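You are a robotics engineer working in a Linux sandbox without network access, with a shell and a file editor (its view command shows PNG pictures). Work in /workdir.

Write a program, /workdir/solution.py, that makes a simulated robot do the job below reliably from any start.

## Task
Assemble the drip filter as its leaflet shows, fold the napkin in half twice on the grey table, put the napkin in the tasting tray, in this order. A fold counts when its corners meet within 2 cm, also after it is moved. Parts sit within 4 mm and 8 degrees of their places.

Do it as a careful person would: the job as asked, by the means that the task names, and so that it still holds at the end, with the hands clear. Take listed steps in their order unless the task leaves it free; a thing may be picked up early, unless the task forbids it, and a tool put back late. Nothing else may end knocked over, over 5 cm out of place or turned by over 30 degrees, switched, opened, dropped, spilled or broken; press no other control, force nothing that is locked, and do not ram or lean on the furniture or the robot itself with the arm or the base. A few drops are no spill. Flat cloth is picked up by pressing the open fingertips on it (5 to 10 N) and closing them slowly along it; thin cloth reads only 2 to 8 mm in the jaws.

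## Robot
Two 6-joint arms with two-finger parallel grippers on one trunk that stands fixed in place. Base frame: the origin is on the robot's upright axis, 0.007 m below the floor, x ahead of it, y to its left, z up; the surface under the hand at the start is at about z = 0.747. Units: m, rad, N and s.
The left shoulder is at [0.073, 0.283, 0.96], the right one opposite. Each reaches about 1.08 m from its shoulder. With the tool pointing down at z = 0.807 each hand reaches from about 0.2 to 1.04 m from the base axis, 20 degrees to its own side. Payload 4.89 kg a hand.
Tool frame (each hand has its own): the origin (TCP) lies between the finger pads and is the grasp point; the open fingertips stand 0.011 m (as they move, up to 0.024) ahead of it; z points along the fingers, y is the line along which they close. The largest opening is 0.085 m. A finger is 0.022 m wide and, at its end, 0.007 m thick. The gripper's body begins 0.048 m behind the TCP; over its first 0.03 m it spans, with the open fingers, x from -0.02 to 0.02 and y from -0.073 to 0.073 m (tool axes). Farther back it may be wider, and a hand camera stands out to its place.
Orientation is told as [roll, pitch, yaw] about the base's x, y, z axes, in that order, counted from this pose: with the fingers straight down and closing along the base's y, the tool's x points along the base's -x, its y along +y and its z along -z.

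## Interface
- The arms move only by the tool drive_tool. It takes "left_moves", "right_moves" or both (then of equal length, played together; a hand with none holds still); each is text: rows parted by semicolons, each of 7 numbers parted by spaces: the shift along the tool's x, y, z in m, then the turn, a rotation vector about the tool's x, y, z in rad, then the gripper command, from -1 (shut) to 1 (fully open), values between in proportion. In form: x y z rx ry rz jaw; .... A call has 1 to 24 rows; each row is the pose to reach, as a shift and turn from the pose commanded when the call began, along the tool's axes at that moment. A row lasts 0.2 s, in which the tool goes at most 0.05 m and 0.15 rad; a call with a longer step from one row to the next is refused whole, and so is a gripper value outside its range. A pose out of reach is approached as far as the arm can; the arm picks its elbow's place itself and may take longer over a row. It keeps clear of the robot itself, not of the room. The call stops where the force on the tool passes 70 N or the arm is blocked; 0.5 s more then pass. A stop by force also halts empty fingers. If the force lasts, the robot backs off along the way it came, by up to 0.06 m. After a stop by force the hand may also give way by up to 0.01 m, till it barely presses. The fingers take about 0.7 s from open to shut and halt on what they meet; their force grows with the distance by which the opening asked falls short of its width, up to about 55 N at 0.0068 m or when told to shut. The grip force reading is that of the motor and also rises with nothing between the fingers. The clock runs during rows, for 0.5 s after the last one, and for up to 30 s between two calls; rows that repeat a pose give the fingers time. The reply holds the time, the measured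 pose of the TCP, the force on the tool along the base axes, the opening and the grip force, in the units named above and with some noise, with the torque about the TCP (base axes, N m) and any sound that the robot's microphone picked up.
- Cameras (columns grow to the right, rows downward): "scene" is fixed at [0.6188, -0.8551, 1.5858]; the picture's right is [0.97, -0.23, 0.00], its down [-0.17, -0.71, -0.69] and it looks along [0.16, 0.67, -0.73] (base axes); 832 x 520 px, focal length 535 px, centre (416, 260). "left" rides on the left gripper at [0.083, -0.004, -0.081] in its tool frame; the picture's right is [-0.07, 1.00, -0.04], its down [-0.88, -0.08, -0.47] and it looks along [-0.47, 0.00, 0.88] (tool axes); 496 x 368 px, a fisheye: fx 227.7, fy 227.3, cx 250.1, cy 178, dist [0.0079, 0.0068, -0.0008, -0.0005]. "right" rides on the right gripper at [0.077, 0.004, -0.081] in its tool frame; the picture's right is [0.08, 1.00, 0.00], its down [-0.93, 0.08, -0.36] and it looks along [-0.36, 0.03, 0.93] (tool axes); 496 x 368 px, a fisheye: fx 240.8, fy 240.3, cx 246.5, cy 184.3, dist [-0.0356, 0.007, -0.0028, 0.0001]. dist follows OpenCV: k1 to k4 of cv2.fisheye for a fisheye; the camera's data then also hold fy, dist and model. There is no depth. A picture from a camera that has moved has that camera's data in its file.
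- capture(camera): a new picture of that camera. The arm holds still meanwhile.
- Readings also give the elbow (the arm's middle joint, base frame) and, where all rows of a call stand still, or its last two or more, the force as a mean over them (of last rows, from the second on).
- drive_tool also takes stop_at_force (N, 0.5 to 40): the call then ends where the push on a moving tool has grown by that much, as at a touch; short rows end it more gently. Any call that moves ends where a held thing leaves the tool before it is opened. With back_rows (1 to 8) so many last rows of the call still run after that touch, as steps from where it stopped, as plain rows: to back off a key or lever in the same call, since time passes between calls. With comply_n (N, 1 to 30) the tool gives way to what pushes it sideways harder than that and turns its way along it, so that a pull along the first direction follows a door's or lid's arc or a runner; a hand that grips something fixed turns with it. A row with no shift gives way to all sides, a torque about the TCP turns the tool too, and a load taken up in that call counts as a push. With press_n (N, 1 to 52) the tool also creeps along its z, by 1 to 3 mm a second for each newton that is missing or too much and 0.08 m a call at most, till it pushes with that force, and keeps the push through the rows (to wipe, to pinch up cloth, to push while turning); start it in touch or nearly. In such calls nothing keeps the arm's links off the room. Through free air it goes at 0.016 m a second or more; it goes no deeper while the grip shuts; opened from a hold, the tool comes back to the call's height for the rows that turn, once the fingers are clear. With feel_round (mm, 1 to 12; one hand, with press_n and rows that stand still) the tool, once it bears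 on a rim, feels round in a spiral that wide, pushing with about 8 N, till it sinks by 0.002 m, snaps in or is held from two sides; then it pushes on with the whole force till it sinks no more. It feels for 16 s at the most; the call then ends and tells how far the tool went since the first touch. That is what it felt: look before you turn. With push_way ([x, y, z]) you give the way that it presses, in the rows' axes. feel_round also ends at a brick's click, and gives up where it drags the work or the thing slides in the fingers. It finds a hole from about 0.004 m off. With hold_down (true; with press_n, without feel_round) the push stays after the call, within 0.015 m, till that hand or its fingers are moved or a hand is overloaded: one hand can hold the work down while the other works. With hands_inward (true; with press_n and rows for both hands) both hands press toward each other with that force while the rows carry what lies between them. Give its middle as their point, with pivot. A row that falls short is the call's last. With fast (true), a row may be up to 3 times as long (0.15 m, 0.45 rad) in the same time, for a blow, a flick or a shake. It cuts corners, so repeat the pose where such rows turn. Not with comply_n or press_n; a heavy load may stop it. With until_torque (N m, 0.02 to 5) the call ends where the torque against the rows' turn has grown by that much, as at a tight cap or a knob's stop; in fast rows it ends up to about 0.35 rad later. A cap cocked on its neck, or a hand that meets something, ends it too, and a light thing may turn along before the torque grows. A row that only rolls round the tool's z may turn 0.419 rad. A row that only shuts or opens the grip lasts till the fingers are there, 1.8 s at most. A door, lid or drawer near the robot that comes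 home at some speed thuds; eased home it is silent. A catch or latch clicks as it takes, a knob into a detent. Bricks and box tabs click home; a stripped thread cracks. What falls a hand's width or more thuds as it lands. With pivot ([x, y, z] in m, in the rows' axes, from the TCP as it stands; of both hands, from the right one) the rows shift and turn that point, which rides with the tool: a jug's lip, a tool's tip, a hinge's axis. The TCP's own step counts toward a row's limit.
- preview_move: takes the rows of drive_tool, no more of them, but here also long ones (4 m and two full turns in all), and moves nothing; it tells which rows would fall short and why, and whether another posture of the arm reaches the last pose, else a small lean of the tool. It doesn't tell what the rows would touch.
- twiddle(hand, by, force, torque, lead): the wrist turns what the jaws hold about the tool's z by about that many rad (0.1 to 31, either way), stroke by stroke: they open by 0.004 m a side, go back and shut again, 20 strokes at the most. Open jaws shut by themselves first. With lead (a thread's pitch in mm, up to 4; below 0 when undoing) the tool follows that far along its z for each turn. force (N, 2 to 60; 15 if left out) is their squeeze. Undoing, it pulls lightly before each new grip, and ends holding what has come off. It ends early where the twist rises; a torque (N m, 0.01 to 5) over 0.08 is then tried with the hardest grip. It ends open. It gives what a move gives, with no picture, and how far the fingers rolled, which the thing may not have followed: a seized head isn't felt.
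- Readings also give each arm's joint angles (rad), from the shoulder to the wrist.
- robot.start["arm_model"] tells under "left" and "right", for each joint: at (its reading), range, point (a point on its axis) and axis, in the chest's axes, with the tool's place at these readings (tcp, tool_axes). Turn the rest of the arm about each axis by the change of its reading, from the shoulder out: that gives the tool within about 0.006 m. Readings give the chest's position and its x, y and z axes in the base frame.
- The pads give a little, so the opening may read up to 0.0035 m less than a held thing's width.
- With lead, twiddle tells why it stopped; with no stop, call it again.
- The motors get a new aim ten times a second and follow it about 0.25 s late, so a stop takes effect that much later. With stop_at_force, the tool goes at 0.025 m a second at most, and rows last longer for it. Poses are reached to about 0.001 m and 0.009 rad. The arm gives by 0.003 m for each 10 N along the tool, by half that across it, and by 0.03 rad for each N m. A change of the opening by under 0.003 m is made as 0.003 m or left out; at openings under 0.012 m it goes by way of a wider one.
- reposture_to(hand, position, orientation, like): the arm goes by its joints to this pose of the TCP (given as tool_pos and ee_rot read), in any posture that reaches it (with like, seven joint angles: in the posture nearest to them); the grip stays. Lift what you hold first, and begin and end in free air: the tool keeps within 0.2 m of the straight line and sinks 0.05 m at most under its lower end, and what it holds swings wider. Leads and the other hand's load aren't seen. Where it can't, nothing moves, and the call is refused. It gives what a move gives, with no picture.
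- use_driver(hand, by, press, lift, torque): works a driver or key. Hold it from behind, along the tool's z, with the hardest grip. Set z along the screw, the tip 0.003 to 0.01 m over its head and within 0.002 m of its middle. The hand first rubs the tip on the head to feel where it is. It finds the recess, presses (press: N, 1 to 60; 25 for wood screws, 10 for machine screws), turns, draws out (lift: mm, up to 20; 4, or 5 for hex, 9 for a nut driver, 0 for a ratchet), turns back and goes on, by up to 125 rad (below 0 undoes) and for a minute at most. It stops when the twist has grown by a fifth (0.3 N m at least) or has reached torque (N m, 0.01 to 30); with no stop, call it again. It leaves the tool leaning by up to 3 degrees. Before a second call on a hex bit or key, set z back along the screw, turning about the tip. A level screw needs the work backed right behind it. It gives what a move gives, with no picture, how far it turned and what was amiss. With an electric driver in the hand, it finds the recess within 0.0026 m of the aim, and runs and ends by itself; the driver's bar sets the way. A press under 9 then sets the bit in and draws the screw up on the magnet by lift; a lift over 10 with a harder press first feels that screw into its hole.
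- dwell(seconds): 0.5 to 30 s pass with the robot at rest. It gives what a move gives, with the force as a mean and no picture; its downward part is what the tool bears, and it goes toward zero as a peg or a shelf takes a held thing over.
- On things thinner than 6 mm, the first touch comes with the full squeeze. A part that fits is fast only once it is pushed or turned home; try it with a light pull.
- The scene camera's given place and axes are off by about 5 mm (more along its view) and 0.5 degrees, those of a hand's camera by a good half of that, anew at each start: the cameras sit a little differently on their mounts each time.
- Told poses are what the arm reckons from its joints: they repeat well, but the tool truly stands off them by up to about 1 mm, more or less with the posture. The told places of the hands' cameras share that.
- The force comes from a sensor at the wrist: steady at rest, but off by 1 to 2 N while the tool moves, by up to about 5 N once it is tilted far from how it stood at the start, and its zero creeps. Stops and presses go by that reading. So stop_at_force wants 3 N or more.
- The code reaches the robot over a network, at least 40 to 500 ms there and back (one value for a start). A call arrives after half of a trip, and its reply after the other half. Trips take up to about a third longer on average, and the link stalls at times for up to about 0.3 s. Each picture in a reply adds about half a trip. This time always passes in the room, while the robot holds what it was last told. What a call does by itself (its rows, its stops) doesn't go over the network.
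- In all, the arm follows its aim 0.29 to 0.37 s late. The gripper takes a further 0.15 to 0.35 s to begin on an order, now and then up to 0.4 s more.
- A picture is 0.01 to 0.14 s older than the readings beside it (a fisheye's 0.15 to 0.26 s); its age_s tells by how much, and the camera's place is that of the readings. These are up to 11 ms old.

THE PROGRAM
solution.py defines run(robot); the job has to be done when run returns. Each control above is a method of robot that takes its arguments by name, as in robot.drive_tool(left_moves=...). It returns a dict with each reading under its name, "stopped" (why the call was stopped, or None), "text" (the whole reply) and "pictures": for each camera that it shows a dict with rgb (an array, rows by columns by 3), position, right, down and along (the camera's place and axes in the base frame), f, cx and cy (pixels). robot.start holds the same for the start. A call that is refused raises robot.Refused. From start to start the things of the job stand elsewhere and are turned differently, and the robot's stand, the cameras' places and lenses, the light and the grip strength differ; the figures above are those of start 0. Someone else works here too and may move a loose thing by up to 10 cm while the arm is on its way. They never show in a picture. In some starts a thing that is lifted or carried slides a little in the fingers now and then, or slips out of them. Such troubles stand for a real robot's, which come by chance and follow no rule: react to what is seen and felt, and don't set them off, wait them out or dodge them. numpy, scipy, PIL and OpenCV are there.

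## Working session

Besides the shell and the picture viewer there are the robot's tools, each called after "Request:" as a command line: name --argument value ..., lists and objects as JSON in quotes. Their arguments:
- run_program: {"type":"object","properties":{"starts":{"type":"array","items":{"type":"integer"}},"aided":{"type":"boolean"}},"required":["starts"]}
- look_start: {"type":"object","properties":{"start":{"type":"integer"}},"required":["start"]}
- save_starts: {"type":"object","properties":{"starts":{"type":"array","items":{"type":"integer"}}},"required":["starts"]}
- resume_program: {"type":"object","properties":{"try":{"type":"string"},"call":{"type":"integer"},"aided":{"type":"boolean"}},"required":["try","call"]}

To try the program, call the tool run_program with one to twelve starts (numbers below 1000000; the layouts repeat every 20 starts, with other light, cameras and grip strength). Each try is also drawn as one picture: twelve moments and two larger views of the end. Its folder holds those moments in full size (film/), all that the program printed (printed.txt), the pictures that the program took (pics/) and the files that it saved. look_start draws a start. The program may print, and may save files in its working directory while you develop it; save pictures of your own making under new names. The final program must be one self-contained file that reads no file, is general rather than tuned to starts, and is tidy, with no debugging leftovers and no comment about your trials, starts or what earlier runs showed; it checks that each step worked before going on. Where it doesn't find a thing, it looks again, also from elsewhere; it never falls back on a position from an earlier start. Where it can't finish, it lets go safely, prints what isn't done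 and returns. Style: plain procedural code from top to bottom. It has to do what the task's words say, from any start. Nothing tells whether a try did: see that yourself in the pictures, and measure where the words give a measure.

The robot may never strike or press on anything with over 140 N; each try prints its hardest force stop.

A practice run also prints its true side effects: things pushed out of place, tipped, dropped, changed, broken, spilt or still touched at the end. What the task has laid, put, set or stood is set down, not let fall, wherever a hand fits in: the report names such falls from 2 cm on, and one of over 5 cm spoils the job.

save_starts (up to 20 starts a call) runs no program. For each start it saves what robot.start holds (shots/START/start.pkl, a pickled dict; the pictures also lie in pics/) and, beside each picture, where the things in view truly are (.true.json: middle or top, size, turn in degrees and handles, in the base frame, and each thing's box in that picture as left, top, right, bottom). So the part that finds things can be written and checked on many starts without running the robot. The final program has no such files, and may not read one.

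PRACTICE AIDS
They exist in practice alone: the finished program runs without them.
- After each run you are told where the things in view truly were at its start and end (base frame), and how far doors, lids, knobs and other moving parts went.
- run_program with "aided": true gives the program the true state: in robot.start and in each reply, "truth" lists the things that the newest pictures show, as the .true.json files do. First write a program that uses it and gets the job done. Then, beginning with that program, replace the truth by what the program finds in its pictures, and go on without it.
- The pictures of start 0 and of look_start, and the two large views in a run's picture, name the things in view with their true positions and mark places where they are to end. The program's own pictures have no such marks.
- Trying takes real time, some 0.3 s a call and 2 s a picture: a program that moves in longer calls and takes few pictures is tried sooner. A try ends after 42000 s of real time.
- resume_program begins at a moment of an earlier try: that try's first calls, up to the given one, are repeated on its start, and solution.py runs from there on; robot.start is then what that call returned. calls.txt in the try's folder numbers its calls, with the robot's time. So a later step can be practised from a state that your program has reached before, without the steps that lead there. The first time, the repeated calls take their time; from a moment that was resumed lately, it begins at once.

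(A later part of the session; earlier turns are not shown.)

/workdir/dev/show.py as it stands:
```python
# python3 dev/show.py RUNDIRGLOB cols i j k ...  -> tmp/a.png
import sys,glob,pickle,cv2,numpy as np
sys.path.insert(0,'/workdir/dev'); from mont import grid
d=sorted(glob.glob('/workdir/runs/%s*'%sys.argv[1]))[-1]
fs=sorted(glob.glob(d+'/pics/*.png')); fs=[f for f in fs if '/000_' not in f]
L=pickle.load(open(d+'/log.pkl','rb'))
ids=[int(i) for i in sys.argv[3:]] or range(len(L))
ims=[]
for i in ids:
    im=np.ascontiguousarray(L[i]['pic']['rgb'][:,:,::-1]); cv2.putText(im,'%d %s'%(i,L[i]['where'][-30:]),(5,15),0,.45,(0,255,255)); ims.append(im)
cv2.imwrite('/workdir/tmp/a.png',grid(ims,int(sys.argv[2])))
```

```bash
cd /workdir && cat runs/056_start136/trace.txt | cut -c1-220 | tail -80; cat runs/056_start136/printed.txt | tail
```

```text
98 233s glide<fly<view_from L [-0.0963  0.0306  0.1693] g0.0844 F[-0.1, -0.1, 0.1]  
99 237s glide<fly<view_from L [ 0.1423 -0.3123  0.1717] g0.0844 F[0.0, -0.2, 0.4]  
100 pic 21 left look<look<view_from
101 240s glide<fly<view_from L [ 0.191  -0.12    0.1708] g0.0844 F[-0.7, -0.2, 0.7]  
102 pic 22 left look<look<view_from
103 245s glide<fly<view_from L [ 0.2094 -0.149   0.1706] g0.0844 F[-0.9, 0.3, 0.5]  
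104 pic 23 left look<look<view_from
105 249s glide<fly<view_from L [ 0.1906 -0.1963  0.17  ] g0.0844 F[-0.2, 0.1, 0.2]  
106 pic 24 left look<look<view_from
107 261s glide<park<view_from L [-0.0731  0.0769  0.1714] g0.0844 F[-0.5, -0.4, 0.4]  
108 265s glide<park<view_from L [-0.2647  0.2746  0.3232] g0.0844 F[-0.7, -0.3, -0.4]  
109 270s glide<fly<view_from R [ 0.2701 -0.501   0.1699] g0.0840 F[0.0, -0.3, -0.5]  
110 pic 25 right look<look<view_from
111 274s glide<fly<view_from R [ 0.3102 -0.3001  0.1705] g0.0840 F[-0.1, -0.7, 0.4]  
112 pic 26 right look<look<view_from
113 279s glide<fly<view_from R [ 0.2699 -0.2597  0.1698] g0.0840 F[-0.4, 0.3, 0.5]  
114 pic 27 right look<look<view_from
115 283s glide<park<view_from R [ 0.1026 -0.4873  0.1695] g0.0836 F[0.4, 0.3, -0.2]  
116 287s glide<park<view_from R [-0.0261 -0.6593  0.3219] g0.0840 F[0.5, 0.1, -0.4]  
117 292s glide<fly<view_from L [-0.0876  0.0187  0.1711] g0.0844 F[-0.7, -0.4, 0.0]  
118 296s glide<fly<view_from L [ 0.142  -0.3144  0.1691] g0.0844 F[-0.7, -0.4, -0.5]  
119 pic 28 left look<look<view_from
120 299s glide<fly<view_from L [ 0.1889 -0.1194  0.1696] g0.0844 F[-0.5, -1.3, -0.3]  
121 pic 29 left look<look<view_from
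122 304s glide<fly<view_from L [ 0.2103 -0.1488  0.1695] g0.0844 F[-1.0, 0.0, 0.0]  
123 pic 30 left look<look<view_from
124 308s glide<fly<view_from L [ 0.1898 -0.1963  0.17  ] g0.0844 F[0.5, -0.4, 0.0]  
125 pic 31 left look<look<view_from
  # Broken off: not to be seen standing on the table: press
126 320s glide<park<withdraw L [-0.0724  0.0779  0.1686] g0.0844 F[0.3, -1.2, 0.2]  
127 324s glide<park<withdraw L [-0.2647  0.2746  0.3228] g0.0844 F[-0.2, -0.7, -0.6]  
MARK assemble1 127 [[262, -475, 1], [316, -432, 6], [382, -603, 1], [176, -597, 1]]
128 328s glide<fly<bring L [-0.0694  0.0672  0.1263] g0.0751 F[-0.9, -0.2, -0.2]  
129 332s glide<fly<bring L [ 0.1769 -0.1999  0.0625] g0.0601 F[-0.3, -0.7, -0.2]  
130 pic 32 left look<look<bring
  # coaster seen 11.2 0.08
131 337s glide<park<view_from L [-0.0934  0.0921  0.1258] g0.0740 F[-0.4, -0.8, -0.4]  
132 340s glide<park<view_from L [-0.2647  0.2769  0.3211] g0.0852 F[-0.1, -0.6, -0.2]  
133 344s glide<fly<view_from R [ 0.2697 -0.4992  0.17  ] g0.0840 F[-0.3, -0.5, -0.6]  
134 pic 33 right look<look<view_from
135 349s glide<fly<view_from R [ 0.3105 -0.2999  0.1703] g0.0840 F[0.3, -0.4, -0.6]  
136 pic 34 right look<look<view_from
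137 354s glide<fly<view_from R [ 0.2703 -0.26    0.1703] g0.0840 F[0.0, 0.1, -0.5]  
138 pic 35 right look<look<view_from
139 358s glide<park<view_from R [ 0.1026 -0.4872  0.1691] g0.0840 F[0.5, 0.3, 0.1]  
140 362s glide<park<view_from R [-0.0256 -0.6598  0.3214] g0.0840 F[0.2, 0.0, -0.5]  
141 366s glide<fly<view_from L [-0.0966  0.0307  0.1696] g0.0852 F[-0.8, 0.1, 0.0]  
142 370s glide<fly<view_from L [ 0.1414 -0.3135  0.169 ] g0.0852 F[-0.7, 0.2, 0.0]  
143 pic 36 left look<look<view_from
144 373s glide<fly<view_from L [ 0.1897 -0.1198  0.17  ] g0.0852 F[-0.3, -1.0, 0.2]  
145 pic 37 left look<look<view_from
146 377s glide<fly<view_from L [ 0.2097 -0.1487  0.1696] g0.0852 F[-0.6, -0.2, 0.0]  
147 pic 38 left look<look<view_from
148 381s glide<fly<view_from L [ 0.191  -0.1965  0.1702] g0.0852 F[-0.3, 0.1, 0.1]  
149 pic 39 left look<look<view_from
150 393s glide<park<view_from L [-0.0733  0.0763  0.1694] g0.0852 F[-0.5, -0.3, -0.1]  
151 397s glide<park<view_from L [-0.2642  0.2763  0.3219] g0.0852 F[-0.2, -0.6, -0.5]  
152 402s glide<fly<view_from R [ 0.27   -0.4998  0.1704] g0.0836 F[0.2, -0.3, -0.6]  
153 pic 40 right look<look<view_from
154 406s glide<fly<view_from R [ 0.31   -0.3003  0.1706] g0.0840 F[0.5, -0.5, -0.3]  
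155 pic 41 right look<look<view_from
156 411s glide<fly<view_from R [ 0.2705 -0.2604  0.1704] g0.0840 F[-0.2, 0.2, 0.6]  
157 pic 42 right look<look<view_from
158 415s glide<park<view_from R [ 0.1019 -0.486   0.1702] g0.0840 F[0.7, 0.0, -0.1]  
159 419s glide<park<view_from R [-0.0256 -0.66    0.3215] g0.0840 F[0.3, -0.3, -0.5]  
160 423s glide<fly<view_from L [-0.0948  0.0308  0.1697] g0.0852 F[-0.5, 0.3, 0.2]  
161 427s glide<fly<view_from L [ 0.1409 -0.3127  0.1704] g0.0852 F[-0.3, -0.1, 0.2]  
162 pic 43 left look<look<view_from
163 430s glide<fly<view_from L [ 0.1906 -0.1198  0.1686] g0.0852 F[-0.2, -0.5, 0.4]  
164 pic 44 left look<look<view_from
165 434s glide<fly<view_from L [ 0.2101 -0.149   0.1698] g0.0852 F[-0.3, -0.4, 0.1]  
166 pic 45 left look<look<view_from
167 439s glide<fly<view_from L [ 0.1904 -0.1962  0.1706] g0.0852 F[-0.1, 0.2, -0.6]  
168 pic 46 left look<look<view_from
  # Broken off: not to be seen standing on the table: press
169 450s glide<park<withdraw L [-0.0725  0.0779  0.1708] g0.0852 F[0.4, -0.8, -0.1]  
170 455s glide<park<withdraw L [-0.2649  0.2762  0.3222] g0.0852 F[-0.3, -0.4, -0.4]  
  # Not done: the filter isn't assembled, and the napkin is neither folded nor in the tray.
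MARK end 170 [[262, -475, 1], [316, -432, 6], [382, -603, 1], [176, -597, 1]]
cpu 42
```

```bash
cd /workdir && cat src/00_head.py src/10_motion.py
```

```text
"""Build the drip filter, fold the napkin twice, lay it in the tray.

Once the grey table is found, all places are in its frame: the origin is its front left corner,
x goes into its depth, y to the left (so the top lies at negative y) and z up from the top.
"""
from itertools import permutations, product

import cv2
import numpy as np
from scipy.ndimage import gaussian_filter1d, maximum_filter1d
from scipy.optimize import least_squares
from scipy.spatial.transform import Rotation

HANDS = ("left", "right")
SIDE = dict(left=1, right=-1)
UP = np.array([0.0, 0.0, 1.0])
FINGERS_DOWN = np.diag([-1.0, 1.0, -1.0])
WIDE_OPEN = 0.085

world = {}  # the robot, its newest readings and what has been found out so far


def need(condition, complaint):
    """Give up the job with this complaint unless the condition holds."""
    if not condition:
        raise RuntimeError(complaint)


def length(v):
    return np.linalg.norm(v, axis=-1)


def unit(v):
    return np.asarray(v, float) / np.maximum(length(v), 1e-9)[..., None]


def at(xy, z):
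    return np.array([xy[0], xy[1], z], float)


def heading(angle):
    return np.stack([np.cos(angle), np.sin(angle)], -1)


def bearing(v):
    return np.arctan2(v[1], v[0])


def wrap(angle):
    return (angle + np.pi) % (2 * np.pi) - np.pi


def turned(axes, angle):
    return Rotation.from_euler("z", angle).as_matrix() @ axes


def first(items):
    return items[0]


# ---------------------------------------------------------------- the arms

def to_table(point):
    return (np.asarray(point, float) - world["origin"]) @ world["axes"]


def tool_pose(hand):
    reply = world["reply"]
    turn = Rotation.from_euler("xyz", reply[hand + "_ee_rot"]).as_matrix() @ FINGERS_DOWN
    return to_table(reply[hand + "_tool_pos"]), world["axes"].T @ turn


def finger_gap(hand):
    return world["reply"][hand + "_finger_gap"]


def attitude(yaw, lean=0.0):
    """Tool axes with level jaws; the fingers lean toward the yaw, the camera rides behind them."""
    return Rotation.from_euler("yz", [-lean, yaw]).as_matrix() @ FINGERS_DOWN


def tips_ahead(gap):
    """How far the fingertips stand ahead of the TCP at this opening."""
    return np.sqrt(0.057 ** 2 - (gap / 2 - 0.005) ** 2) - 0.0325


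def fingertips(hand):
    place, axes = tool_pose(hand)
    return place + axes[:, 2] * tips_ahead(finger_gap(hand))


def tips_at(point, axes, gap=0.0):
    """The TCP's place with the lowest edge of the fingertips at this point."""
    return point - axes[:, 2] * tips_ahead(gap) + UP * (0.011 * abs(axes[2, 0]) + (gap / 2 + 0.007) * abs(axes[2, 1]))


def shoulder(hand):
    return to_table(world["shoulders"][hand])


def arm_shape(hand, place, axes):
    """The arm's wrist, knuckle, forearm end and elbow, its spare reach and its last joint's angle."""
    side, root = SIDE[hand], shoulder(hand)
    wrist = place - 0.242 * axes[:, 2]
    swing = bearing(wrist - root) + side * np.arcsin(min(1.0, 0.134 / length((wrist - root)[:2])))
    across = at(heading(swing + np.pi / 2), 0)
    link = unit(np.cross(across, axes[:, 2])) * -1
    knuckle = wrist - 0.1 * link
    forearm = knuckle + side * 0.134 * across
    span = length(forearm - root)
    line = (forearm - root) / span
    along = min(0.425, (0.425 ** 2 - 0.392 ** 2 + span ** 2) / (2 * span))
    elbow = root + along * line + np.sqrt(0.425 ** 2 - along ** 2) * np.cross(line, across)
    spin = np.arctan2(np.cross(link, axes[:, 0]) @ axes[:, 2], -link @ axes[:, 0])
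    return (wrist, knuckle, forearm, elbow), 0.817 - span, spin


def reaches(hand, place, axes):
    _, spare, spin = arm_shape(hand, place, axes)
    return spare > 0.012 and abs(spin) < 2.95


def arm_balls(hand, place, axes, gap):
    """Rows of centre and radius of balls that cover the hand, its camera and the forearm."""
    local = [(0, 0, -0.09, 0.042), (0, 0, -0.14, 0.045), (0, 0, -0.19, 0.045),
             (0.088, 0, -0.095, 0.034), (-0.055, 0, -0.13, 0.035)]
    for side in (1, -1):
        local += [(0, side * (gap / 2 + 0.002), tips_ahead(gap) - 0.011, 0.011),
                  (0, side * (gap / 2 + 0.011), -0.02, 0.016), (0, side * (gap / 4 + 0.033), -0.055, 0.022)]
    local = np.array(local)
    (wrist, knuckle, forearm, elbow), _, _ = arm_shape(hand, place, axes)
    arm = [(*wrist, 0.06), (*knuckle, 0.055), (*(knuckle + forearm) / 2, 0.045), (*forearm, 0.055)]
    arm += [(*(forearm + t * (elbow - forearm)), 0.05) for t in (0.2, 0.4, 0.6, 0.8)]
    return np.vstack([np.c_[place + local[:, :3] @ axes.T, local[:, 3]], arm])


def room_beside(balls, xy, radius, top):
    """The least distance from these balls to an upright cylinder on the table."""
    return np.min(np.hypot(np.maximum(length(balls[:, :2] - xy) - radius, 0), np.maximum(balls[:, 2] - top, 0))
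                  - balls[:, 3])


def room_left(balls, ignore=()):
    """The least distance from these balls to the things on the table, the leaflet and the next table's things."""
    x, y, z, radii = balls.T
    foot, inward = world["leaflet"]
    gaps = [np.hypot(np.maximum(0.02 - y, 0), np.maximum(z - 0.07, 0)),
            np.hypot(np.maximum(0.22 - y, 0), np.maximum(z - 0.16, 0)) + np.maximum(0.15 - x, 0),
            np.max([0.35 * z - 0.94 * (balls[:, :2] - foot) @ inward, z - 0.3, -0.63 - y], 0),
            np.where(radii > 0.03, z, 1.0)]
    return min([np.min(gaps - radii)] + [room_beside(balls, *thing) for name, thing in world["things"].items()
                                         if name not in ignore])


def room_between(a, b):
    """The least distance between two sets of balls."""
    return np.min(length(a[:, None, :3] - b[:, :3]) - a[:, 3:] - b[:, 3])


def send_rows(rows, **options):
    """Drive the hands through rows of (place, axes, gap)."""
    moves = {}
    for hand, poses in rows.items():
        origin, frame = tool_pose(hand)
        moves[hand + "_moves"] = "; ".join(
            " ".join("%.5f" % v for v in (*((place - origin) @ frame),
                                          *Rotation.from_matrix(frame.T @ axes).as_rotvec(),
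                                          np.clip(2 * gap / WIDE_OPEN - 1, -1, 1)))
            for place, axes, gap in poses)
        world["jaws"][hand] = poses[-1][2]
    world["reply"] = world["robot"].drive_tool(**moves, **options)
    return world["reply"]["stopped"]


def within_a_row(hand, place, axes):
    return length(place - tool_pose(hand)[0]) < 0.049 and Rotation.from_matrix(axes.T @ tool_pose(hand)[1]).magnitude() < 0.149


def between(hand, start, end, share):
    """The pose this share of the way; the last joint turns the way round that its range allows."""
    place = start[0] + share * (end[0] - start[0])
    z = unit(start[1][:, 2] + share * (end[1][:, 2] - start[1][:, 2]))
    x = unit(start[1][:, 0] - z * (z @ start[1][:, 0]))
    axes = np.stack([x, np.cross(z, x), z], 1)
    spin = (1 - share) * arm_shape(hand, *start[:2])[2] + share * arm_shape(hand, *end[:2])[2]
    axes = axes @ Rotation.from_euler("z", arm_shape(hand, place, axes)[2] - spin).as_matrix()
    return place, axes, start[2] + share * (end[2] - start[2])


def travel(ways, step=0.045, **options):
    """Move the hands together through their lists of (place, axes, gap); None keeps a value."""
    now = {hand: (*tool_pose(hand), world["jaws"][hand]) for hand in ways}
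    rows = {hand: [] for hand in ways}
    for stage in zip(*ways.values()):
        goal = {hand: [old if new is None else new for old, new in zip(now[hand], pose)]
                for hand, pose in zip(ways, stage)}
        count = 1
        for hand in ways:
            turn = np.hypot(length(goal[hand][1][:, 2] - now[hand][1][:, 2]) * 1.2,
                            arm_shape(hand, *goal[hand][:2])[2] - arm_shape(hand, *now[hand][:2])[2])
            shift = length(goal[hand][0] - now[hand][0])
            count = max(count, int(np.ceil(max(shift / step, (turn + 2.5 * shift) / 0.135))))
        for hand in ways:
            rows[hand] += [between(hand, now[hand], goal[hand], (i + 1) / count) for i in range(count)]
        now = goal
    total = len(rows[hand])
    for chunk in np.array_split(np.arange(total), -(-total // 22)):
        if not all(within_a_row(hand, *rows[hand][chunk[0]][:2]) for hand in ways):
            return "it fell behind"
        stopped = send_rows({hand: [rows[hand][i] for i in chunk] for hand in ways}, **options)
        if stopped:
            return stopped
    return None


def move(hand, place=None, axes=None, gap=None, **options):
    return travel({hand: [(place, axes, gap)]}, **options)


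def feel_down(hand, place):
    """Sink till something is touched at or up to 5 mm under this place. Tells how far above it that was."""
    for _ in range(3):
        before = tool_pose(hand)[0][2]
        move(hand, place - 0.005 * UP, stop_at_force=3.5, step=0.003)
        height = tool_pose(hand)[0][2]
        if height < place[2] + 0.0015 or height > before - 0.0006:
            break
    return height - place[2]


def work_fingers(hand, gap):
    """Open or close to this gap while the fingertips stay where they are."""
    place, axes = tool_pose(hand)
    now = finger_gap(hand)
    gaps = np.linspace(now, gap, max(2, int(abs(gap - now) / 0.004) + 1))[1:]
    send_rows({hand: [(place + axes[:, 2] * (tips_ahead(now) - tips_ahead(g)), axes, g) for g in gaps]})


def pull_into_reach(hand, place, axes):
    """The place, drawn toward the shoulder as far as the arm needs."""
    place = np.array(place, float)
    while arm_shape(hand, place, axes)[1] < 0.015:
        place[:2] += 0.005 * unit((shoulder(hand) - place)[:2])
    return place


def glide(hand, place, axes, gap=None, load=np.zeros((0, 4))):
    """Go to a pose over everything in between, and tell whether the hand got there.

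    A load (balls in the tool frame) is carried slowly and low.
    """
    start, end = (*tool_pose(hand), world["jaws"][hand]), (place, axes, world["jaws"][hand] if gap is None else gap)
    count = 2 + int(length((place - start[0])[:2]) / 0.02 + length(axes[:, 0] - start[1][:, 0]) / 0.2)
    poses = [between(hand, start, end, share) for share in np.linspace(0, 1, count)]
    lowest = max(min(start[0][2], place[2]), 0 if len(load) or count < 4 else 0.125)
    heights = []
    for xy, frame, jaws in poses:
        options = []
        for height in np.arange(lowest, max(lowest + 0.01, 0.3), 0.012):
            point = pull_into_reach(hand, at(xy, height), frame)
            room = room_left(np.vstack([arm_balls(hand, point, frame, jaws), np.c_[point + load[:, :3] @ frame.T, load[:, 3]]]))
            options.append((room - 0.1 * height, height))
            if room > (0.006 if len(load) else 0.015):
                break
        heights.append(max(options)[1])
    heights = maximum_filter1d([start[0][2], *heights, place[2]], 3)[1:-1]
    heights = np.minimum(np.maximum.accumulate(heights), np.maximum.accumulate(heights[::-1])[::-1])
    way = [(pull_into_reach(hand, at(xy, height), frame), frame, jaws) for (xy, frame, jaws), height in zip(poses, heights)]
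    bends = [pose for pose, bend in zip(way, np.r_[1, np.diff(heights, 2), 1]) if bend]
    travel({hand: bends + [end]}, step=0.028 if len(load) else 0.045)
    return length(tool_pose(hand)[0] - place) < 0.02


def fly(hand, place, axes, gap=None):
    need(glide(hand, place, axes, gap), "the %s arm was held up: %s" % (hand, world["reply"]["stopped"]))


def parked(hand):
    """The hand's pose beside the table's front, out of the other one's way."""
    return to_table(world["shoulders"][hand] * (1, 1.15, 1) + (0.4, 0, 0.1)), world["axes"].T @ attitude(0), WIDE_OPEN


def park(hand):
    """Bring the hand to where it parks; if it is held up, the other arm makes way first."""
    if length(tool_pose(hand)[0] - parked(hand)[0]) > 0.02 and not glide(hand, *parked(hand)):
        glide(other(hand), *parked(other(hand)))
        fly(hand, *parked(hand))


def other(hand):
    return HANDS[hand == "left"]
```

```bash
cd /workdir && cat src/30_assembly.py src/50_main.py
```

```text
# ---------------------------------------------------------------- looking over the table

def view_from(hand, xy, height, yaw, lean=0.0):
    """A picture from as near to this pose as the hand gets."""
    axes = attitude(yaw, lean)
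    place = pull_into_reach(hand, at(xy, height), axes)
    while place[2] < 0.3 and room_left(arm_balls(hand, place, axes, WIDE_OPEN)) < 0.015:
        place = pull_into_reach(hand, place + (-0.005, 0, 0.015), axes)
    spin = arm_shape(hand, place, axes)[2]
    park(other(hand))
    fly(hand, place, axes @ Rotation.from_euler("z", spin - np.clip(spin, -2.9, 2.9)).as_matrix(), WIDE_OPEN)
    return look(hand)


def feel_front():
    """Set the frame exactly on the table's front edge by touching it with both hands."""
    touches = []
    for hand, y in zip(HANDS, (-0.2, -0.5)):
        fly(hand, tips_at(np.array([-0.024, y, -0.012]), attitude(0)), attitude(0), 0.0)
        need(move(hand, tool_pose(hand)[0] + (0.028, 0, 0), stop_at_force=3.5, step=0.003), "the table's edge wasn't felt")
        touches.append(at(fingertips(hand) + (0.011, 0, 0), 0))
        travel({hand: [(touches[-1] + (-0.025, 0, z), None, None) for z in (0.012, 0.12)]})
    print("front", touches)  #dev
    line = touches[0] - touches[1]
    world["origin"] = world["origin"] + world["axes"] @ (touches[0] - line * touches[0][1] / line[1])
    world["axes"] = turned(world["axes"], bearing(line) - np.pi / 2)


def find_table():
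    """Find the table's edges by sight and its height by touch."""
    for ahead in (0.68, 0.75, 0.6):
        travel({hand: [(to_table((ahead, y, 1.1)), world["axes"].T @ attitude(0, -0.15), WIDE_OPEN)]
                for hand, y in zip(HANDS, (0.22, -0.38))})
        pictures = [look(hand) for hand in HANDS]
        if fit_table(pictures):
            break
    else:
        need(False, "the grey table isn't to be seen")
    grid = level_grid((0.0, -0.7), (0.25, -0.42), 0.002)
    view, seen = tint_view(pictures[1], grid)
    bare = seen & (abs(blur(view, 1.5) @ (1, 0, -1)) < 0.12) & (abs(blur(view, 1.5) - blur(view, 8))[..., 0] < 0.08)
    room = cv2.distanceTransform(np.pad(np.uint8(bare), 1), cv2.DIST_L2, 3)[1:-1, 1:-1]
    xy = grid.reshape(-1, 3)[room.argmax()]
    move("right", at(xy, 0.055), attitude(0), 0.0)
    need(feel_down("right", at(xy, -0.005)) > 0, "the table top wasn't felt")
    world["origin"] = world["origin"] + UP * (tool_pose("right")[0][2] - tips_ahead(0) + 0.0005)
    move("right", at(xy, 0.12))
    fit_table(pictures)
    feel_front()
    return pictures


def survey_views():
    return [view_from(*view) for view in (
        ("right", (0.27, -0.5), 0.17, 0.0), ("right", (0.31, -0.3), 0.17, 1.5), ("right", (0.27, -0.26), 0.17, 2.9, -0.3),
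        ("left", (0.19, -0.34), 0.17, 0.0), ("left", (0.19, -0.12), 0.17, 0.0), ("left", (0.31, -0.18), 0.17, -1.5),
        ("left", (0.2, -0.2), 0.17, -2.7))]


def look_for_tray():
    """Find the tray from above. Tells the picture that shows it."""
    for view in (((0.22, -0.8), 0.27, 0.0), ((0.2, -0.74), 0.3, 1.5), ((0.2, -0.8), 0.3, -1.5)):
        if find_tray(picture := view_from("right", *view)):
            return picture
    need(False, "the tray isn't to be seen")


def note_part(name, foot):
    world["feet"][name] = foot
    world["things"][name] = (foot[:2], PARTS[name]["radius"] * world["scale"], foot[2] + PARTS[name]["height"] * world["scale"])


def survey():
    """Find the table and everything on it, and choose where to build the filter."""
    overview = find_table()
    world["wood"] = wood_redness(look_for_tray())
    pictures = survey_views()
    find_leaflet(overview + pictures)
    find_heap(overview + pictures)
    world["scale"] = kit_scale(pictures)
    feet, _ = find_parts(pictures, list(PARTS))
    for name, foot in calibrate(pictures, feet).items():
        note_part(name, foot)
    world["site"] = choose_site()


def sight(picture, name):
    """Look for the part near where it is thought to stand, and note its place. Tells whether it is there."""
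    foot, score = spot(picture, name, world["feet"][name], 0.015)
    print(name, "seen %.1f %.2f" % (1000 * length(foot - world["feet"][name]), score))  #dev
    if score < (0.2 if name == "glass" else 0.35):
        return False
    note_part(name, foot)
    return True


def follow_stack(shift):
    """Note that the stack has been moved by about so much, and take its new axis from a close look."""
    for name in world["stacked"]:
        note_part(name, world["feet"][name] + shift)
    bearer = [name for name in world["stacked"] if name != "press"][-1]
    xy, _, top = world["things"][bearer]
    sight(view_from(BUILDER, xy, top + 0.04, 0.0), bearer)
    world["site"] = world["feet"][bearer][:2]


def search_again():
    """Look over the table again for the stack and for every part that is still loose."""
    if len(world["stacked"]) == 1:
        world["stacked"] = []
    names = [name for name in PARTS if name not in world["stacked"]]
    for _ in range(2):
        pictures = survey_views()
        if world["stacked"] and length(shift := stack_shift(pictures)) > 0.003:
            follow_stack(shift)
        feet, scores = find_parts(pictures, names)
        missing = [name for name in names if scores[name] < (0.06 if name == "glass" else 0.22)]
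        if not missing:
            break
    need(not missing, "not to be seen standing on the table: " + ", ".join(missing))
    for name in names:
        note_part(name, refine(pictures, name, feet[name]))


# ---------------------------------------------------------------- handling the filter's parts

BUILDER = "left"

# How each part is held, at the kit's nominal size: the width between the pads, how far the grip
# lies beside the part's axis (where a rim is pinched), the heights of the gripped face's top and
# of the fingertips, and the play that the fingers have on each side when they come and go.
GRIPS = {
    "coaster": [dict(width=0.012, aside=0.037, top=0.012, tips=0.006, play=0.006)],
    "glass": [dict(width=0.064, aside=0.0, top=0.078, tips=0.046, play=0.008)],
    "plate": [dict(width=0.080, aside=0.0, top=0.0165, tips=0.003, play=0.008),
              dict(width=0.0135, aside=0.0332, top=0.012, tips=0.0075, play=0.005)],
    "cup": [dict(width=0.055, aside=0.0, top=0.050, tips=0.020, play=0.008)],
    "press": [dict(width=0.0135, aside=0.0, top=0.040, tips=0.030, play=0.006)],
    "lid": [dict(width=0.018, aside=0.0, top=0.028, tips=0.014, play=0.008)],
}


def grip_offset(grip, axes):
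    """From the part's foot to the TCP of a hand that holds it with these axes."""
    sine, cosine, depth = abs(axes[2, 0]) + 1e-6, -axes[2, 2], grip["top"] - grip["tips"]
    if grip["aside"]:
        forward = 0.011 * cosine - (min(depth / sine, 0.022) * cosine - depth * sine / cosine) / 2
    else:
        forward = (depth - 0.011 * sine) / 2 * sine / cosine + 0.004 * sine
    return (at(forward * unit(axes[:2, 2]), grip["tips"] + 0.011 * sine)
            + axes @ (0, grip["aside"], -tips_ahead(grip["width"])))


def best_yaw(hand, name, foot, grip):
    """The merit of the roomiest way for this hand to hold the part there with this grip, and the tool's axes."""
    outward, best = bearing(foot - shoulder(hand)), (-np.inf, None)
    for turn in np.arange(-3, 3.1, 0.2):
        axes = attitude(outward + turn, grip["lean"])
        place = foot + grip_offset(grip, axes)
        if reaches(hand, place, axes) and reaches(hand, place + 0.025 * UP, axes):
            room = room_left(arm_balls(hand, place, axes, grip["free"]), [name] + world["stacked"] * bool(foot[2]))
            merit = 40 * min(room, 0.012) + 100 * min(room, 0.002) - 2 * abs(grip["lean"]) - 0.02 * abs(turn)
            best = max(best, (merit, axes), key=first)
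    return best


def best_grip(hand, name, least_lean, most_lean):
    """The merit of the most upright and roomy grip by which this hand can take the part, and that grip."""
    fitting = [grip for grip in GRIPS[name] if grip["width"] * world["scale"] < WIDE_OPEN - 0.003]
    sized = {key: value * world["scale"] for key, value in fitting[world["missed"].count(name) % len(fitting)].items()}
    sized.update(hand=hand, free=min(sized["width"] + 2 * sized["play"], WIDE_OPEN))
    best, leans = (-np.inf, None), np.arange(least_lean, most_lean + 0.01, 0.08).round(2)
    if sized["aside"]:
        # A finger that leans only a little would catch the rim with its higher corner and ride up over it.
        leans = np.unique(np.sign(leans) * np.maximum(abs(leans), 0.32))
    for lean in sorted(leans, key=abs):
        for aside in {sized["aside"], -sized["aside"]} if best[0] < 0.6 - 2 * abs(lean) else ():
            grip = dict(sized, lean=lean, aside=aside)
            merit, grip["axes"] = best_yaw(hand, name, world["feet"][name], grip)
            best = max(best, (merit, grip), key=first)
    return best


def holds(grip):
    return finger_gap(grip["hand"]) > max(grip["width"] - 0.0038, 0.0008)


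def clear_above(name, grip):
    """How far the hand rises from its grip till the fingertips are well above the part."""
    return UP * (PARTS[name]["height"] * world["scale"] - grip["tips"] + 0.025)


def let_go(name, grip):
    """Open the fingers, in the cup only by a little, and rise clear of the part."""
    hand = grip["hand"]
    place, axes = tool_pose(hand)
    move(hand, place + UP * (0.004 if name == "press" and place[2] > 0.1 else 0.001))
    work_fingers(hand, grip["width"] + 0.003 if name == "press" else grip["free"])
    risen = place + clear_above(name, grip)
    travel({hand: [(risen - 0.015 * UP, None, None), (pull_into_reach(hand, risen, axes), None, None)]}, step=0.015)
    move(hand, gap=max(grip["free"], 0.06))


def take(name, grip):
    """Grip the part that the hand hovers over. Tells the way from its foot to the TCP, or None if that failed."""
    hand, foot = grip["hand"], world["feet"][name]
    place = foot + grip_offset(grip, grip["axes"])
    move(hand, gap=grip["free"])
    move(hand, at(place, tool_pose(hand)[0][2] - 0.004), grip["axes"])
    if grip["aside"]:
        high = feel_down(hand, place)
        move(hand, tool_pose(hand)[0] + 0.0008 * UP)
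    else:
        high = feel_down(hand, place + 0.005 * UP) + 0.005
    if high < 0.003:
        work_fingers(hand, grip["width"])
        move(hand, gap=max(grip["width"] - 0.0065, 0))
        if holds(grip):
            place, axes = tool_pose(hand)
            if grip["aside"]:
                return place - spot(look(hand), name, foot, 0.008)[0]
            return place - foot - axes[:, 1] * ((place - foot) @ axes[:, 1])
    world["missed"].append(name)
    let_go(name, grip)
    return None


def seat(grip, offset, target, axes):
    """Lower the held part onto the target; where it stops on a rim, try places round about."""
    hand, tries = grip["hand"], []
    shifts = [radius * heading(bearing(axes[:, 0]) + turn * np.pi / 3)
              for radius in (0.0014, 0.0028) for turn in (0, 3, 1, 4, 2, 5)]
    for shift in [(0, 0)] + shifts + [None]:
        back_to_best = shift is None or (len(tries) > 1 and np.ptp([high for high, _ in tries]) > 0.002)
        place = min(tries, key=first)[1] if back_to_best else target + offset + at(shift, 0)
        if tries:
            move(hand, tool_pose(hand)[0] + 0.008 * UP)
        move(hand, at(place, tool_pose(hand)[0][2]), axes)
        if not holds(grip):
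            return
        tries.append((feel_down(hand, place), place))
        print("%s %.1f" % ("HIGH" if target[2] else "put", 1000 * tries[-1][0]))  #dev
        if back_to_best or tries[-1][0] < 0.0018 or not target[2] or not holds(grip):
            return


def bring(name, grip, target):
    """Take the part and stand it on the target. Tells whether its place is known afterward."""
    hand, axes = grip["hand"], grip["axes"]
    park(other(hand))
    hover = world["feet"][name] + grip_offset(dict(grip, aside=0), axes) + clear_above(name, grip)
    fly(hand, pull_into_reach(hand, hover, axes), axes, max(grip["free"], 0.06))
    if not sight(look(hand), name):
        return False
    offset = take(name, grip)
    if offset is None:
        return False
    del world["things"][name]
    load = np.c_[(PARTS[name]["radius"] * world["scale"] * ROUND[::9] - offset) @ axes, np.full(8, 0.004)]
    axes = best_yaw(hand, name, target, grip)[1]
    offset = axes @ grip["axes"].T @ offset
    move(hand, tool_pose(hand)[0] + (0.055 if name == "press" and world["feet"][name][2] else 0.012) * UP, step=0.008)
    if holds(grip):
        glide(hand, target + offset + UP * (0.07 if name == "press" and target[2] else 0.02), axes, load=load)
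    stack_stands = True
    if holds(grip) and target[2]:
        picture = look(hand)
        stack_stands = any(spot(picture, below, world["feet"][below], 0.004)[1] > 0.2 for below in world["stacked"])
    if holds(grip) and not stack_stands:
        target = world["feet"][name]
        axes, offset = grip["axes"], grip["axes"] @ axes.T @ offset
        glide(hand, target + offset + 0.02 * UP, axes, load=load)
    if holds(grip):
        seat(grip, offset, target, axes)
    foot = tool_pose(hand)[0] - tool_pose(hand)[1] @ axes.T @ offset
    note_part(name, at(foot, target[2] * (length((foot - target)[:2]) < 0.03)))
    let_go(name, grip)
    if name == "press" and world["feet"][name][2]:
        axes = attitude(bearing(foot - shoulder(hand)) - 2.4)
        fly(hand, at(foot, PARTS["lid"]["foot"] + 0.06) - 0.07 * axes[:, 0], axes)
    return stack_stands and sight(look(hand), name)


def free_spot(name, hands):
    """A clear place on the table that these hands reach upright, near to where the part stands."""
    best = (-np.inf, None)
    for foot in level_grid((0.06, -0.56), (0.34, -0.06), 0.02).reshape(-1, 3):
        if all(reaches(hand, at(foot, 0.13), attitude(0)) for hand in hands):
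            room = min(room_left(np.array([[*foot, 0.0]]), [name]), length(foot[:2] - world["site"]) - 0.06)
            best = max(best, (min(room, 0.075) - 0.03 * length(foot - world["feet"][name]), foot), key=first)
    need(best[0] > PARTS[name]["radius"], "there is no room to put the %s down" % name)
    return best[1]


def choose_site():
    """A place for the stack at the table's left side, which leaves the arms room for the napkin."""
    options = []
    for foot in level_grid((0.12, -0.075), (0.3, -0.06), 0.01).reshape(-1, 3):
        disc = np.c_[foot + 0.046 * ROUND[::6], np.zeros(12)]
        if reaches(BUILDER, foot + (0.005, 0, 0.21), attitude(0)) and room_left(disc, PARTS) > 0.02:
            crowd = sum(length(foot - world["feet"][name]) < limit for name in list(PARTS)[1:] for limit in (0.1, 0.12))
            options.append((foot[0] - 0.05 * crowd, foot[:2]))
    need(options, "there is no free place for the filter")
    return max(options, key=first)[1]


def put_aside(name):
    """Stand the part where the building hand can take it upright. Tells whether its place is known afterward."""
    merit, grip = max((best_grip(hand, name, -0.8, 0.8) for hand in HANDS),
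                      key=lambda option: option[0] + 0.15 * bool(option[1] and option[1]["hand"] == BUILDER))
    need(merit > -3, "the %s is out of reach" % name)
    return bring(name, grip, free_spot(name, {grip["hand"], BUILDER}))


def stacking_grip(name):
    """A roomy grip for the building hand, as upright as the stack's distance allows, or None."""
    above = at(world["site"], 0.2)
    outward = bearing(above - shoulder(BUILDER))
    lean = next((lean for lean in np.arange(0, 0.6, 0.08) if reaches(BUILDER, above, attitude(outward, lean))), 0.6)
    leeway = 0.16 if name in ("glass", "cup", "lid") and not lean else 0
    merit, grip = best_grip(BUILDER, name, lean - leeway, lean + leeway)
    return grip if merit + 2 * lean > -0.5 else None


def stack(name):
    """Put the part onto the stack; if it is far off or badly seated, or another is in its way, that is first put aside."""
    for _ in range(10):
        target = at(world["site"], PARTS[name]["foot"] * world["scale"])
        if length(world["feet"][name] - target) < (0.008 if name in ("coaster", "press") else 0.004):
            world["stacked"].append(name)
            world["site"] = world["site"] + (world["feet"][name] - target)[:2] * {"glass": 0.5, "press": 0}.get(name, 1)
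            return
        in_the_way = [n for n in list(PARTS)[1:]
                      if name == "coaster" and length(world["feet"][n] - target) < 0.06 + PARTS[n]["radius"]]
        grip = None if in_the_way or world["feet"][name][2] else stacking_grip(name)
        if not (bring(name, grip, target) if grip else put_aside((in_the_way + [name])[0])):
            search_again()
            if name != "coaster" and not world["stacked"]:
                return
    need(False, "the %s won't go into its place" % name)


def assemble():
    """Stack the parts in the leaflet's order, each centred on the one that bears it."""
    for _ in range(20):
        stack(list(PARTS)[len(world["stacked"])])
        if len(world["stacked"]) == len(PARTS):
            return
    need(False, "the glass won't go into its place")


# ---------------------------------------------------------------- the job

def withdraw(hand):
    """Set down whatever the hand still holds, let go and draw the hand back."""
    if finger_gap(hand) > world["jaws"][hand] + 0.0008 and world["jaws"][hand] < 0.08:
        move(hand, tips_at(at(fingertips(hand), 0.003), tool_pose(hand)[1], finger_gap(hand)), stop_at_force=4)
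        work_fingers(hand, min(finger_gap(hand) + 0.015, WIDE_OPEN))
        move(hand, tool_pose(hand)[0] + 0.06 * UP, step=0.02)
    park(hand)


def attempt(step, *arguments):
    """Run a step. Tells whether it went through, and prints why if it didn't."""
    try:
        step(*arguments)
    except (RuntimeError, ValueError, cv2.error, world["robot"].Refused) as complaint:
        print("Broken off:", complaint)
        return False
    return True


def clear_hands():
    for hand in HANDS:
        attempt(withdraw, hand)


def carry_out(step):
    """Run a step; if it breaks off, clear the hands and take it up once more. Tells whether it is done."""
    for _ in range(2):
        if attempt(step):
            return True
        clear_hands()
    return False


def run(robot):
    start = robot.start
    world.clear()
    world.update(robot=robot, reply=start, origin=np.array([0, 0, 0.745]), axes=np.eye(3), scale=1.0, wood=0.22,
                 jaws={hand: start[hand + "_finger_gap"] for hand in HANDS},
                 shoulders={hand: np.add(start["arm_model"][hand]["point"][0], start["chest position"]) for hand in HANDS},
                 mounts={hand: np.zeros(6) for hand in HANDS}, things={}, feet={}, stacked=[], missed=[], pinched=[], refolds=0,
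                 leaflet=(np.array([0.42, 0.0]), np.array([1.0, 0.0])), tray=(np.zeros(2), 0.0, 0.0))
    if not (carry_out(survey) and carry_out(assemble)):
        print("Not done: the filter isn't assembled, and the napkin is neither folded nor in the tray.")
    elif not carry_out(serve_napkin):
        print("Not done: the napkin doesn't lie folded in the tray.")
    else:
        clear_hands()
```

```bash
cd /workdir && cat runs/056_start136/trace.txt | cut -c1-200 | head -100; ls runs/056_start136 runs/056_start136/pics | head -40
```

```text
1 2s find_table<survey<attempt L [0.68   0.2204 0.3555] g0.0852 F[-0.7, 0.6, -0.3] R [ 0.679  -0.3796  0.3548] g0.0852 F[0.5, -0.7, -0.2]  
2 pic 0 left look<look<find_table
3 pic 1 right look<look<find_table
4 6s find_table<survey<attempt R [ 0.1006 -0.522   0.0549] g0.0000 F[-0.1, -0.2, 0.5]  
5 10s feel_down<find_table<survey R [ 0.1006 -0.5222  0.0171] g0.0000 F[0.0, -0.1, 0.5]  stopped in row 15 (right hand): the force on the tool changed by as much as was asked; the commanded pose now l
6 12s feel_down<find_table<survey R [ 0.1005 -0.5221  0.0171] g0.0000 F[0.2, 0.3, 0.6]  stopped in row 2 (right hand): the force on the tool changed by as much as was asked; the commanded pose now lie
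7 13s find_table<survey<attempt R [ 0.0989 -0.5223  0.1196] g0.0000 F[0.1, 0.1, -0.6]  
8 18s glide<fly<feel_front L [-0.0235 -0.2002  0.0127] g0.0000 F[-0.1, 0.1, 0.9]  
9 20s feel_front<find_table<survey L [-0.0104 -0.1999  0.0124] g0.0000 F[-1.4, 0.4, 0.6]  stopped in row 7 (left hand): the force on the tool changed by as much as was asked; the commanded pose now li
10 22s feel_front<find_table<survey L [-0.025  -0.2001  0.1204] g0.0000 F[-0.6, 0.3, 0.0]  
11 25s glide<fly<feel_front R [-0.0239 -0.5     0.0124] g0.0000 F[-0.1, -0.1, -0.1]  
12 27s feel_front<find_table<survey R [-0.0111 -0.5     0.0124] g0.0000 F[-0.3, 0.6, -0.4]  stopped in row 7 (right hand): the force on the tool changed by as much as was asked; the commanded pose now
13 29s feel_front<find_table<survey R [-0.025  -0.4997  0.1199] g0.0000 F[-0.2, 0.0, -0.8]  
  # front [array([ 0.0005, -0.1999,  0.    ]), array([-0.0001, -0.5   ,  0.    ])]
14 32s glide<park<view_from L [-0.1849  0.1154  0.1248] g0.0564 F[-0.5, -0.1, 0.2]  
15 35s glide<park<view_from L [-0.2634  0.2761  0.3229] g0.0852 F[-0.5, -0.4, -0.6]  
16 40s glide<fly<view_from R [ 0.2196 -0.8006  0.2695] g0.0852 F[-0.3, 0.0, -0.7]  
17 pic 2 right look<look<view_from
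18 44s glide<fly<view_from R [ 0.2695 -0.5     0.1693] g0.0852 F[-0.7, -0.2, -0.3]  
19 pic 3 right look<look<view_from
20 49s glide<fly<view_from R [ 0.311  -0.3006  0.1691] g0.0852 F[0.4, -0.5, -0.4]  
21 pic 4 right look<look<view_from
22 53s glide<fly<view_from R [ 0.2702 -0.2602  0.1706] g0.0852 F[-1.0, 0.1, 0.1]  
23 pic 5 right look<look<view_from
24 58s glide<park<view_from R [ 0.1027 -0.4866  0.1705] g0.0852 F[0.2, 0.3, 0.2]  
25 62s glide<park<view_from R [-0.0254 -0.6606  0.3213] g0.0852 F[0.1, -0.1, -0.3]  
26 67s glide<fly<view_from L [-0.0866  0.0194  0.171 ] g0.0852 F[-0.6, -0.1, 0.3]  
27 70s glide<fly<view_from L [ 0.141  -0.3146  0.1679] g0.0852 F[-0.1, 0.1, 0.3]  
28 pic 6 left look<look<view_from
29 74s glide<fly<view_from L [ 0.1898 -0.1201  0.1695] g0.0852 F[-0.4, 0.0, 0.0]  
30 pic 7 left look<look<view_from
31 79s glide<fly<view_from L [ 0.2096 -0.1482  0.1699] g0.0852 F[-0.4, 0.3, -0.5]  
32 pic 8 left look<look<view_from
33 83s glide<fly<view_from L [ 0.1906 -0.1972  0.1704] g0.0852 F[-0.5, 0.7, 0.4]  
34 pic 9 left look<look<view_from
MARK assemble0 34 [[262, -475, 1], [316, -432, 6], [382, -603, 1], [176, -597, 1]]
35 98s glide<fly<bring L [ 0.1944 -0.1537  0.1254] g0.0852 F[-0.7, -0.5, -0.5]  
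36 101s glide<fly<bring L [ 0.1967 -0.1079  0.0542] g0.0852 F[0.3, -0.5, 0.9]  
37 pic 10 left look<look<bring
  # plate seen 0.4 0.79
38 103s take:plate<bring:plate<put_aside L [ 0.1968 -0.1079  0.0545] g0.0852 F[0.0, -0.6, 0.6]  
39 104s take:plate<bring:plate<put_aside L [ 0.197  -0.1079  0.0507] g0.0852 F[0.1, -0.6, 0.0]  
40 107s feel_down<take:plate<bring L [ 0.1975 -0.1077  0.0169] g0.0852 F[-0.9, -0.2, 0.1]  
41 109s work_fingers<take:plate<bring L [ 0.1976 -0.1079  0.0207] g0.0760 F[-0.3, 0.2, -0.2]  
42 110s take:plate<bring:plate<put_aside L [ 0.1976 -0.1079  0.021 ] g0.0760 F[-0.3, 0.2, -0.1]  
43 112s bring:plate<put_aside:plate<stack L [ 0.1976 -0.1079  0.0324] g0.0760 F[-0.9, 0.0, -0.8]  
44 115s glide<bring:plate<put_aside L [ 0.0804 -0.2203  0.0415] g0.0760 F[-0.1, 0.4, -0.3]  
45 116s seat<bring:plate<put_aside L [ 0.0804 -0.2201  0.0414] g0.0760 F[0.1, 0.4, 0.0]  
46 119s feel_down<seat<bring L [ 0.08   -0.2204  0.0211] g0.0760 F[-0.4, -0.2, 1.4]  stopped in row 9 (left hand): the force on the tool changed by as much as was asked; the commanded pose now lies on
  # put 0.1
47 120s let_go:plate<bring:plate<put_aside L [ 0.0799 -0.2202  0.0218] g0.0760 F[0.0, -0.1, 0.2]  
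48 122s work_fingers<let_go:plate<bring L [ 0.0798 -0.2204  0.0182] g0.0852 F[-0.3, -0.4, 0.1]  
49 124s let_go:plate<bring:plate<put_aside L [ 0.0799 -0.2204  0.0594] g0.0852 F[-0.1, -0.2, -0.7]  
50 125s let_go:plate<bring:plate<put_aside L [ 0.08   -0.2205  0.0592] g0.0852 F[-0.5, -0.1, -0.6]  
51 pic 11 left look<look<bring
  # plate seen 0.8 0.79
52 132s glide<park<bring L [-0.2648  0.2755  0.3228] g0.0852 F[-0.4, -0.4, -0.1]  
53 137s glide<fly<bring R [ 0.3572 -0.2946  0.0614] g0.0592 F[0.3, -0.2, 0.1]  
54 pic 12 right look<look<bring
  # coaster seen 0.9 0.89
55 140s take:coaster<bring:coaster<put_aside R [ 0.3573 -0.2945  0.0615] g0.0231 F[0.0, 0.2, 0.0]  
56 141s take:coaster<bring:coaster<put_aside R [ 0.3433 -0.2647  0.0575] g0.0231 F[-0.2, -0.8, -0.2]  
57 144s feel_down<take:coaster<bring R [ 0.3432 -0.2637  0.0296] g0.0231 F[0.3, 0.0, 0.7]  stopped in row 11 (right hand): the force on the tool changed by as much as was asked; the commanded pose now
58 145s take:coaster<bring:coaster<put_aside R [ 0.3434 -0.2639  0.0306] g0.0231 F[-0.3, -0.2, -0.3]  
59 147s work_fingers<take:coaster<bring R [ 0.3434 -0.2638  0.0307] g0.0112 F[-0.2, -0.4, 0.2]  
60 149s take:coaster<bring:coaster<put_aside R [ 0.3434 -0.2638  0.0307] g0.0112 F[-0.3, -0.3, 0.6]  
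61 pic 13 right look<look<take
62 151s bring:coaster<put_aside:coaster<stack R [ 0.3431 -0.2639  0.0424] g0.0112 F[0.6, -0.2, -0.5]  
63 154s glide<bring:coaster<put_aside R [ 0.1203 -0.2906  0.0511] g0.0112 F[0.7, -0.1, -1.1]  
64 155s seat<bring:coaster<put_aside R [ 0.1204 -0.2916  0.0509] g0.0112 F[0.5, -0.2, -1.0]  
65 158s feel_down<seat<bring R [ 0.121  -0.2911  0.0304] g0.0112 F[-0.3, -0.3, 0.9]  stopped in row 9 (right hand): the force on the tool changed by as much as was asked; the commanded pose now lies o
  # put -0.3
66 159s let_go:coaster<bring:coaster<put_aside R [ 0.121  -0.2912  0.0315] g0.0112 F[0.1, 0.2, -0.4]  
67 161s work_fingers<let_go:coaster<bring R [ 0.1215 -0.2921  0.0315] g0.0227 F[0.8, -0.1, -0.2]  
68 162s let_go:coaster<bring:coaster<put_aside R [ 0.1208 -0.2907  0.0619] g0.0227 F[0.6, -0.2, -0.6]  
69 164s let_go:coaster<bring:coaster<put_aside R [ 0.1207 -0.2906  0.0618] g0.0601 F[0.0, 0.1, -0.8]  
70 pic 14 right look<look<bring
  # coaster seen 0.6 0.86
71 170s glide<park<bring R [-0.028  -0.6604  0.3201] g0.0840 F[0.0, 0.0, -0.4]  
72 174s glide<fly<bring L [-0.1071  0.0431  0.1252] g0.0772 F[-0.4, 0.1, 0.2]  
73 177s glide<fly<bring L [ 0.1403 -0.3199  0.0618] g0.0605 F[0.0, -0.4, 0.1]  
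74 pic 15 left look<look<bring
  # coaster seen 0.2 0.89
75 181s take:coaster<bring:coaster<stack L [ 0.1403 -0.3209  0.0625] g0.0231 F[-0.1, -0.7, 0.0]  
76 182s take:coaster<bring:coaster<stack L [ 0.1244 -0.3508  0.0591] g0.0231 F[0.0, 0.0, 0.1]  
77 185s feel_down<take:coaster<bring L [ 0.1233 -0.3505  0.0294] g0.0231 F[-0.2, -0.4, 0.4]  stopped in row 12 (left hand): the force on the tool changed by as much as was asked; the commanded pose no
78 186s take:coaster<bring:coaster<stack L [ 0.1236 -0.3507  0.0304] g0.0231 F[-0.4, -0.2, 0.1]  
79 188s work_fingers<take:coaster<bring L [ 0.1236 -0.3508  0.0305] g0.0112 F[-0.5, -0.2, 0.2]  
80 190s take:coaster<bring:coaster<stack L [ 0.1236 -0.3508  0.0305] g0.0108 F[-0.5, -0.3, 0.0]  
81 pic 16 left look<look<take
82 192s bring:coaster<stack:coaster<assemble L [ 0.1237 -0.3508  0.0431] g0.0108 F[0.2, -0.2, -1.3]  
83 194s glide<bring:coaster<stack L [ 0.1638 -0.2325  0.0787] g0.0044 F[-0.9, -0.5, -0.1]  stopped in row 8 (left hand): the held thing left the tool; the commanded pose is now the measured one
84 195s let_go:coaster<bring:coaster<stack L [ 0.164  -0.2328  0.0795] g0.0044 F[-1.2, -0.5, -0.1]  
85 198s work_fingers<let_go:coaster<bring L [ 0.164  -0.2328  0.0795] g0.0224 F[-1.3, -0.6, 0.1]  
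86 200s let_go:coaster<bring:coaster<stack L [ 0.1641 -0.2324  0.1103] g0.0224 F[-0.8, -0.9, -0.4]  
87 201s let_go:coaster<bring:coaster<stack L [ 0.1641 -0.2324  0.1102] g0.0605 F[-0.7, -1.0, -0.2]  
88 pic 17 left look<look<bring
  # coaster seen 14.4 0.03
89 207s glide<park<view_from L [-0.2653  0.2765  0.3205] g0.0844 F[-0.3, -0.3, -0.3]  
90 212s glide<fly<view_from R [ 0.2701 -0.4997  0.1693] g0.0836 F[-0.5, 0.0, -0.2]  
runs/056_start136:
calls.txt
film
film.png
log.pkl
marks.pkl
pics
printed.txt
solution.py
trace.txt

runs/056_start136/pics:
000_left.json
000_left.png
000_right.json
000_right.png
000_scene.json
000_scene.png
002_left.json
002_left.png
003_right.json
003_right.png
023_right.json
023_right.png
025_right.json
025_right.png
028_right.json
028_right.png
030_right.json
030_right.png
037_left.json
037_left.png
040_left.json
040_left.png
042_left.json
042_left.png
045_left.json
045_left.png
049_left.json
049_left.png
```

```bash
cd /workdir && python3 dev/show.py 056_start136 3 15 17 19 20 21 24
```

```text
(no output)
```

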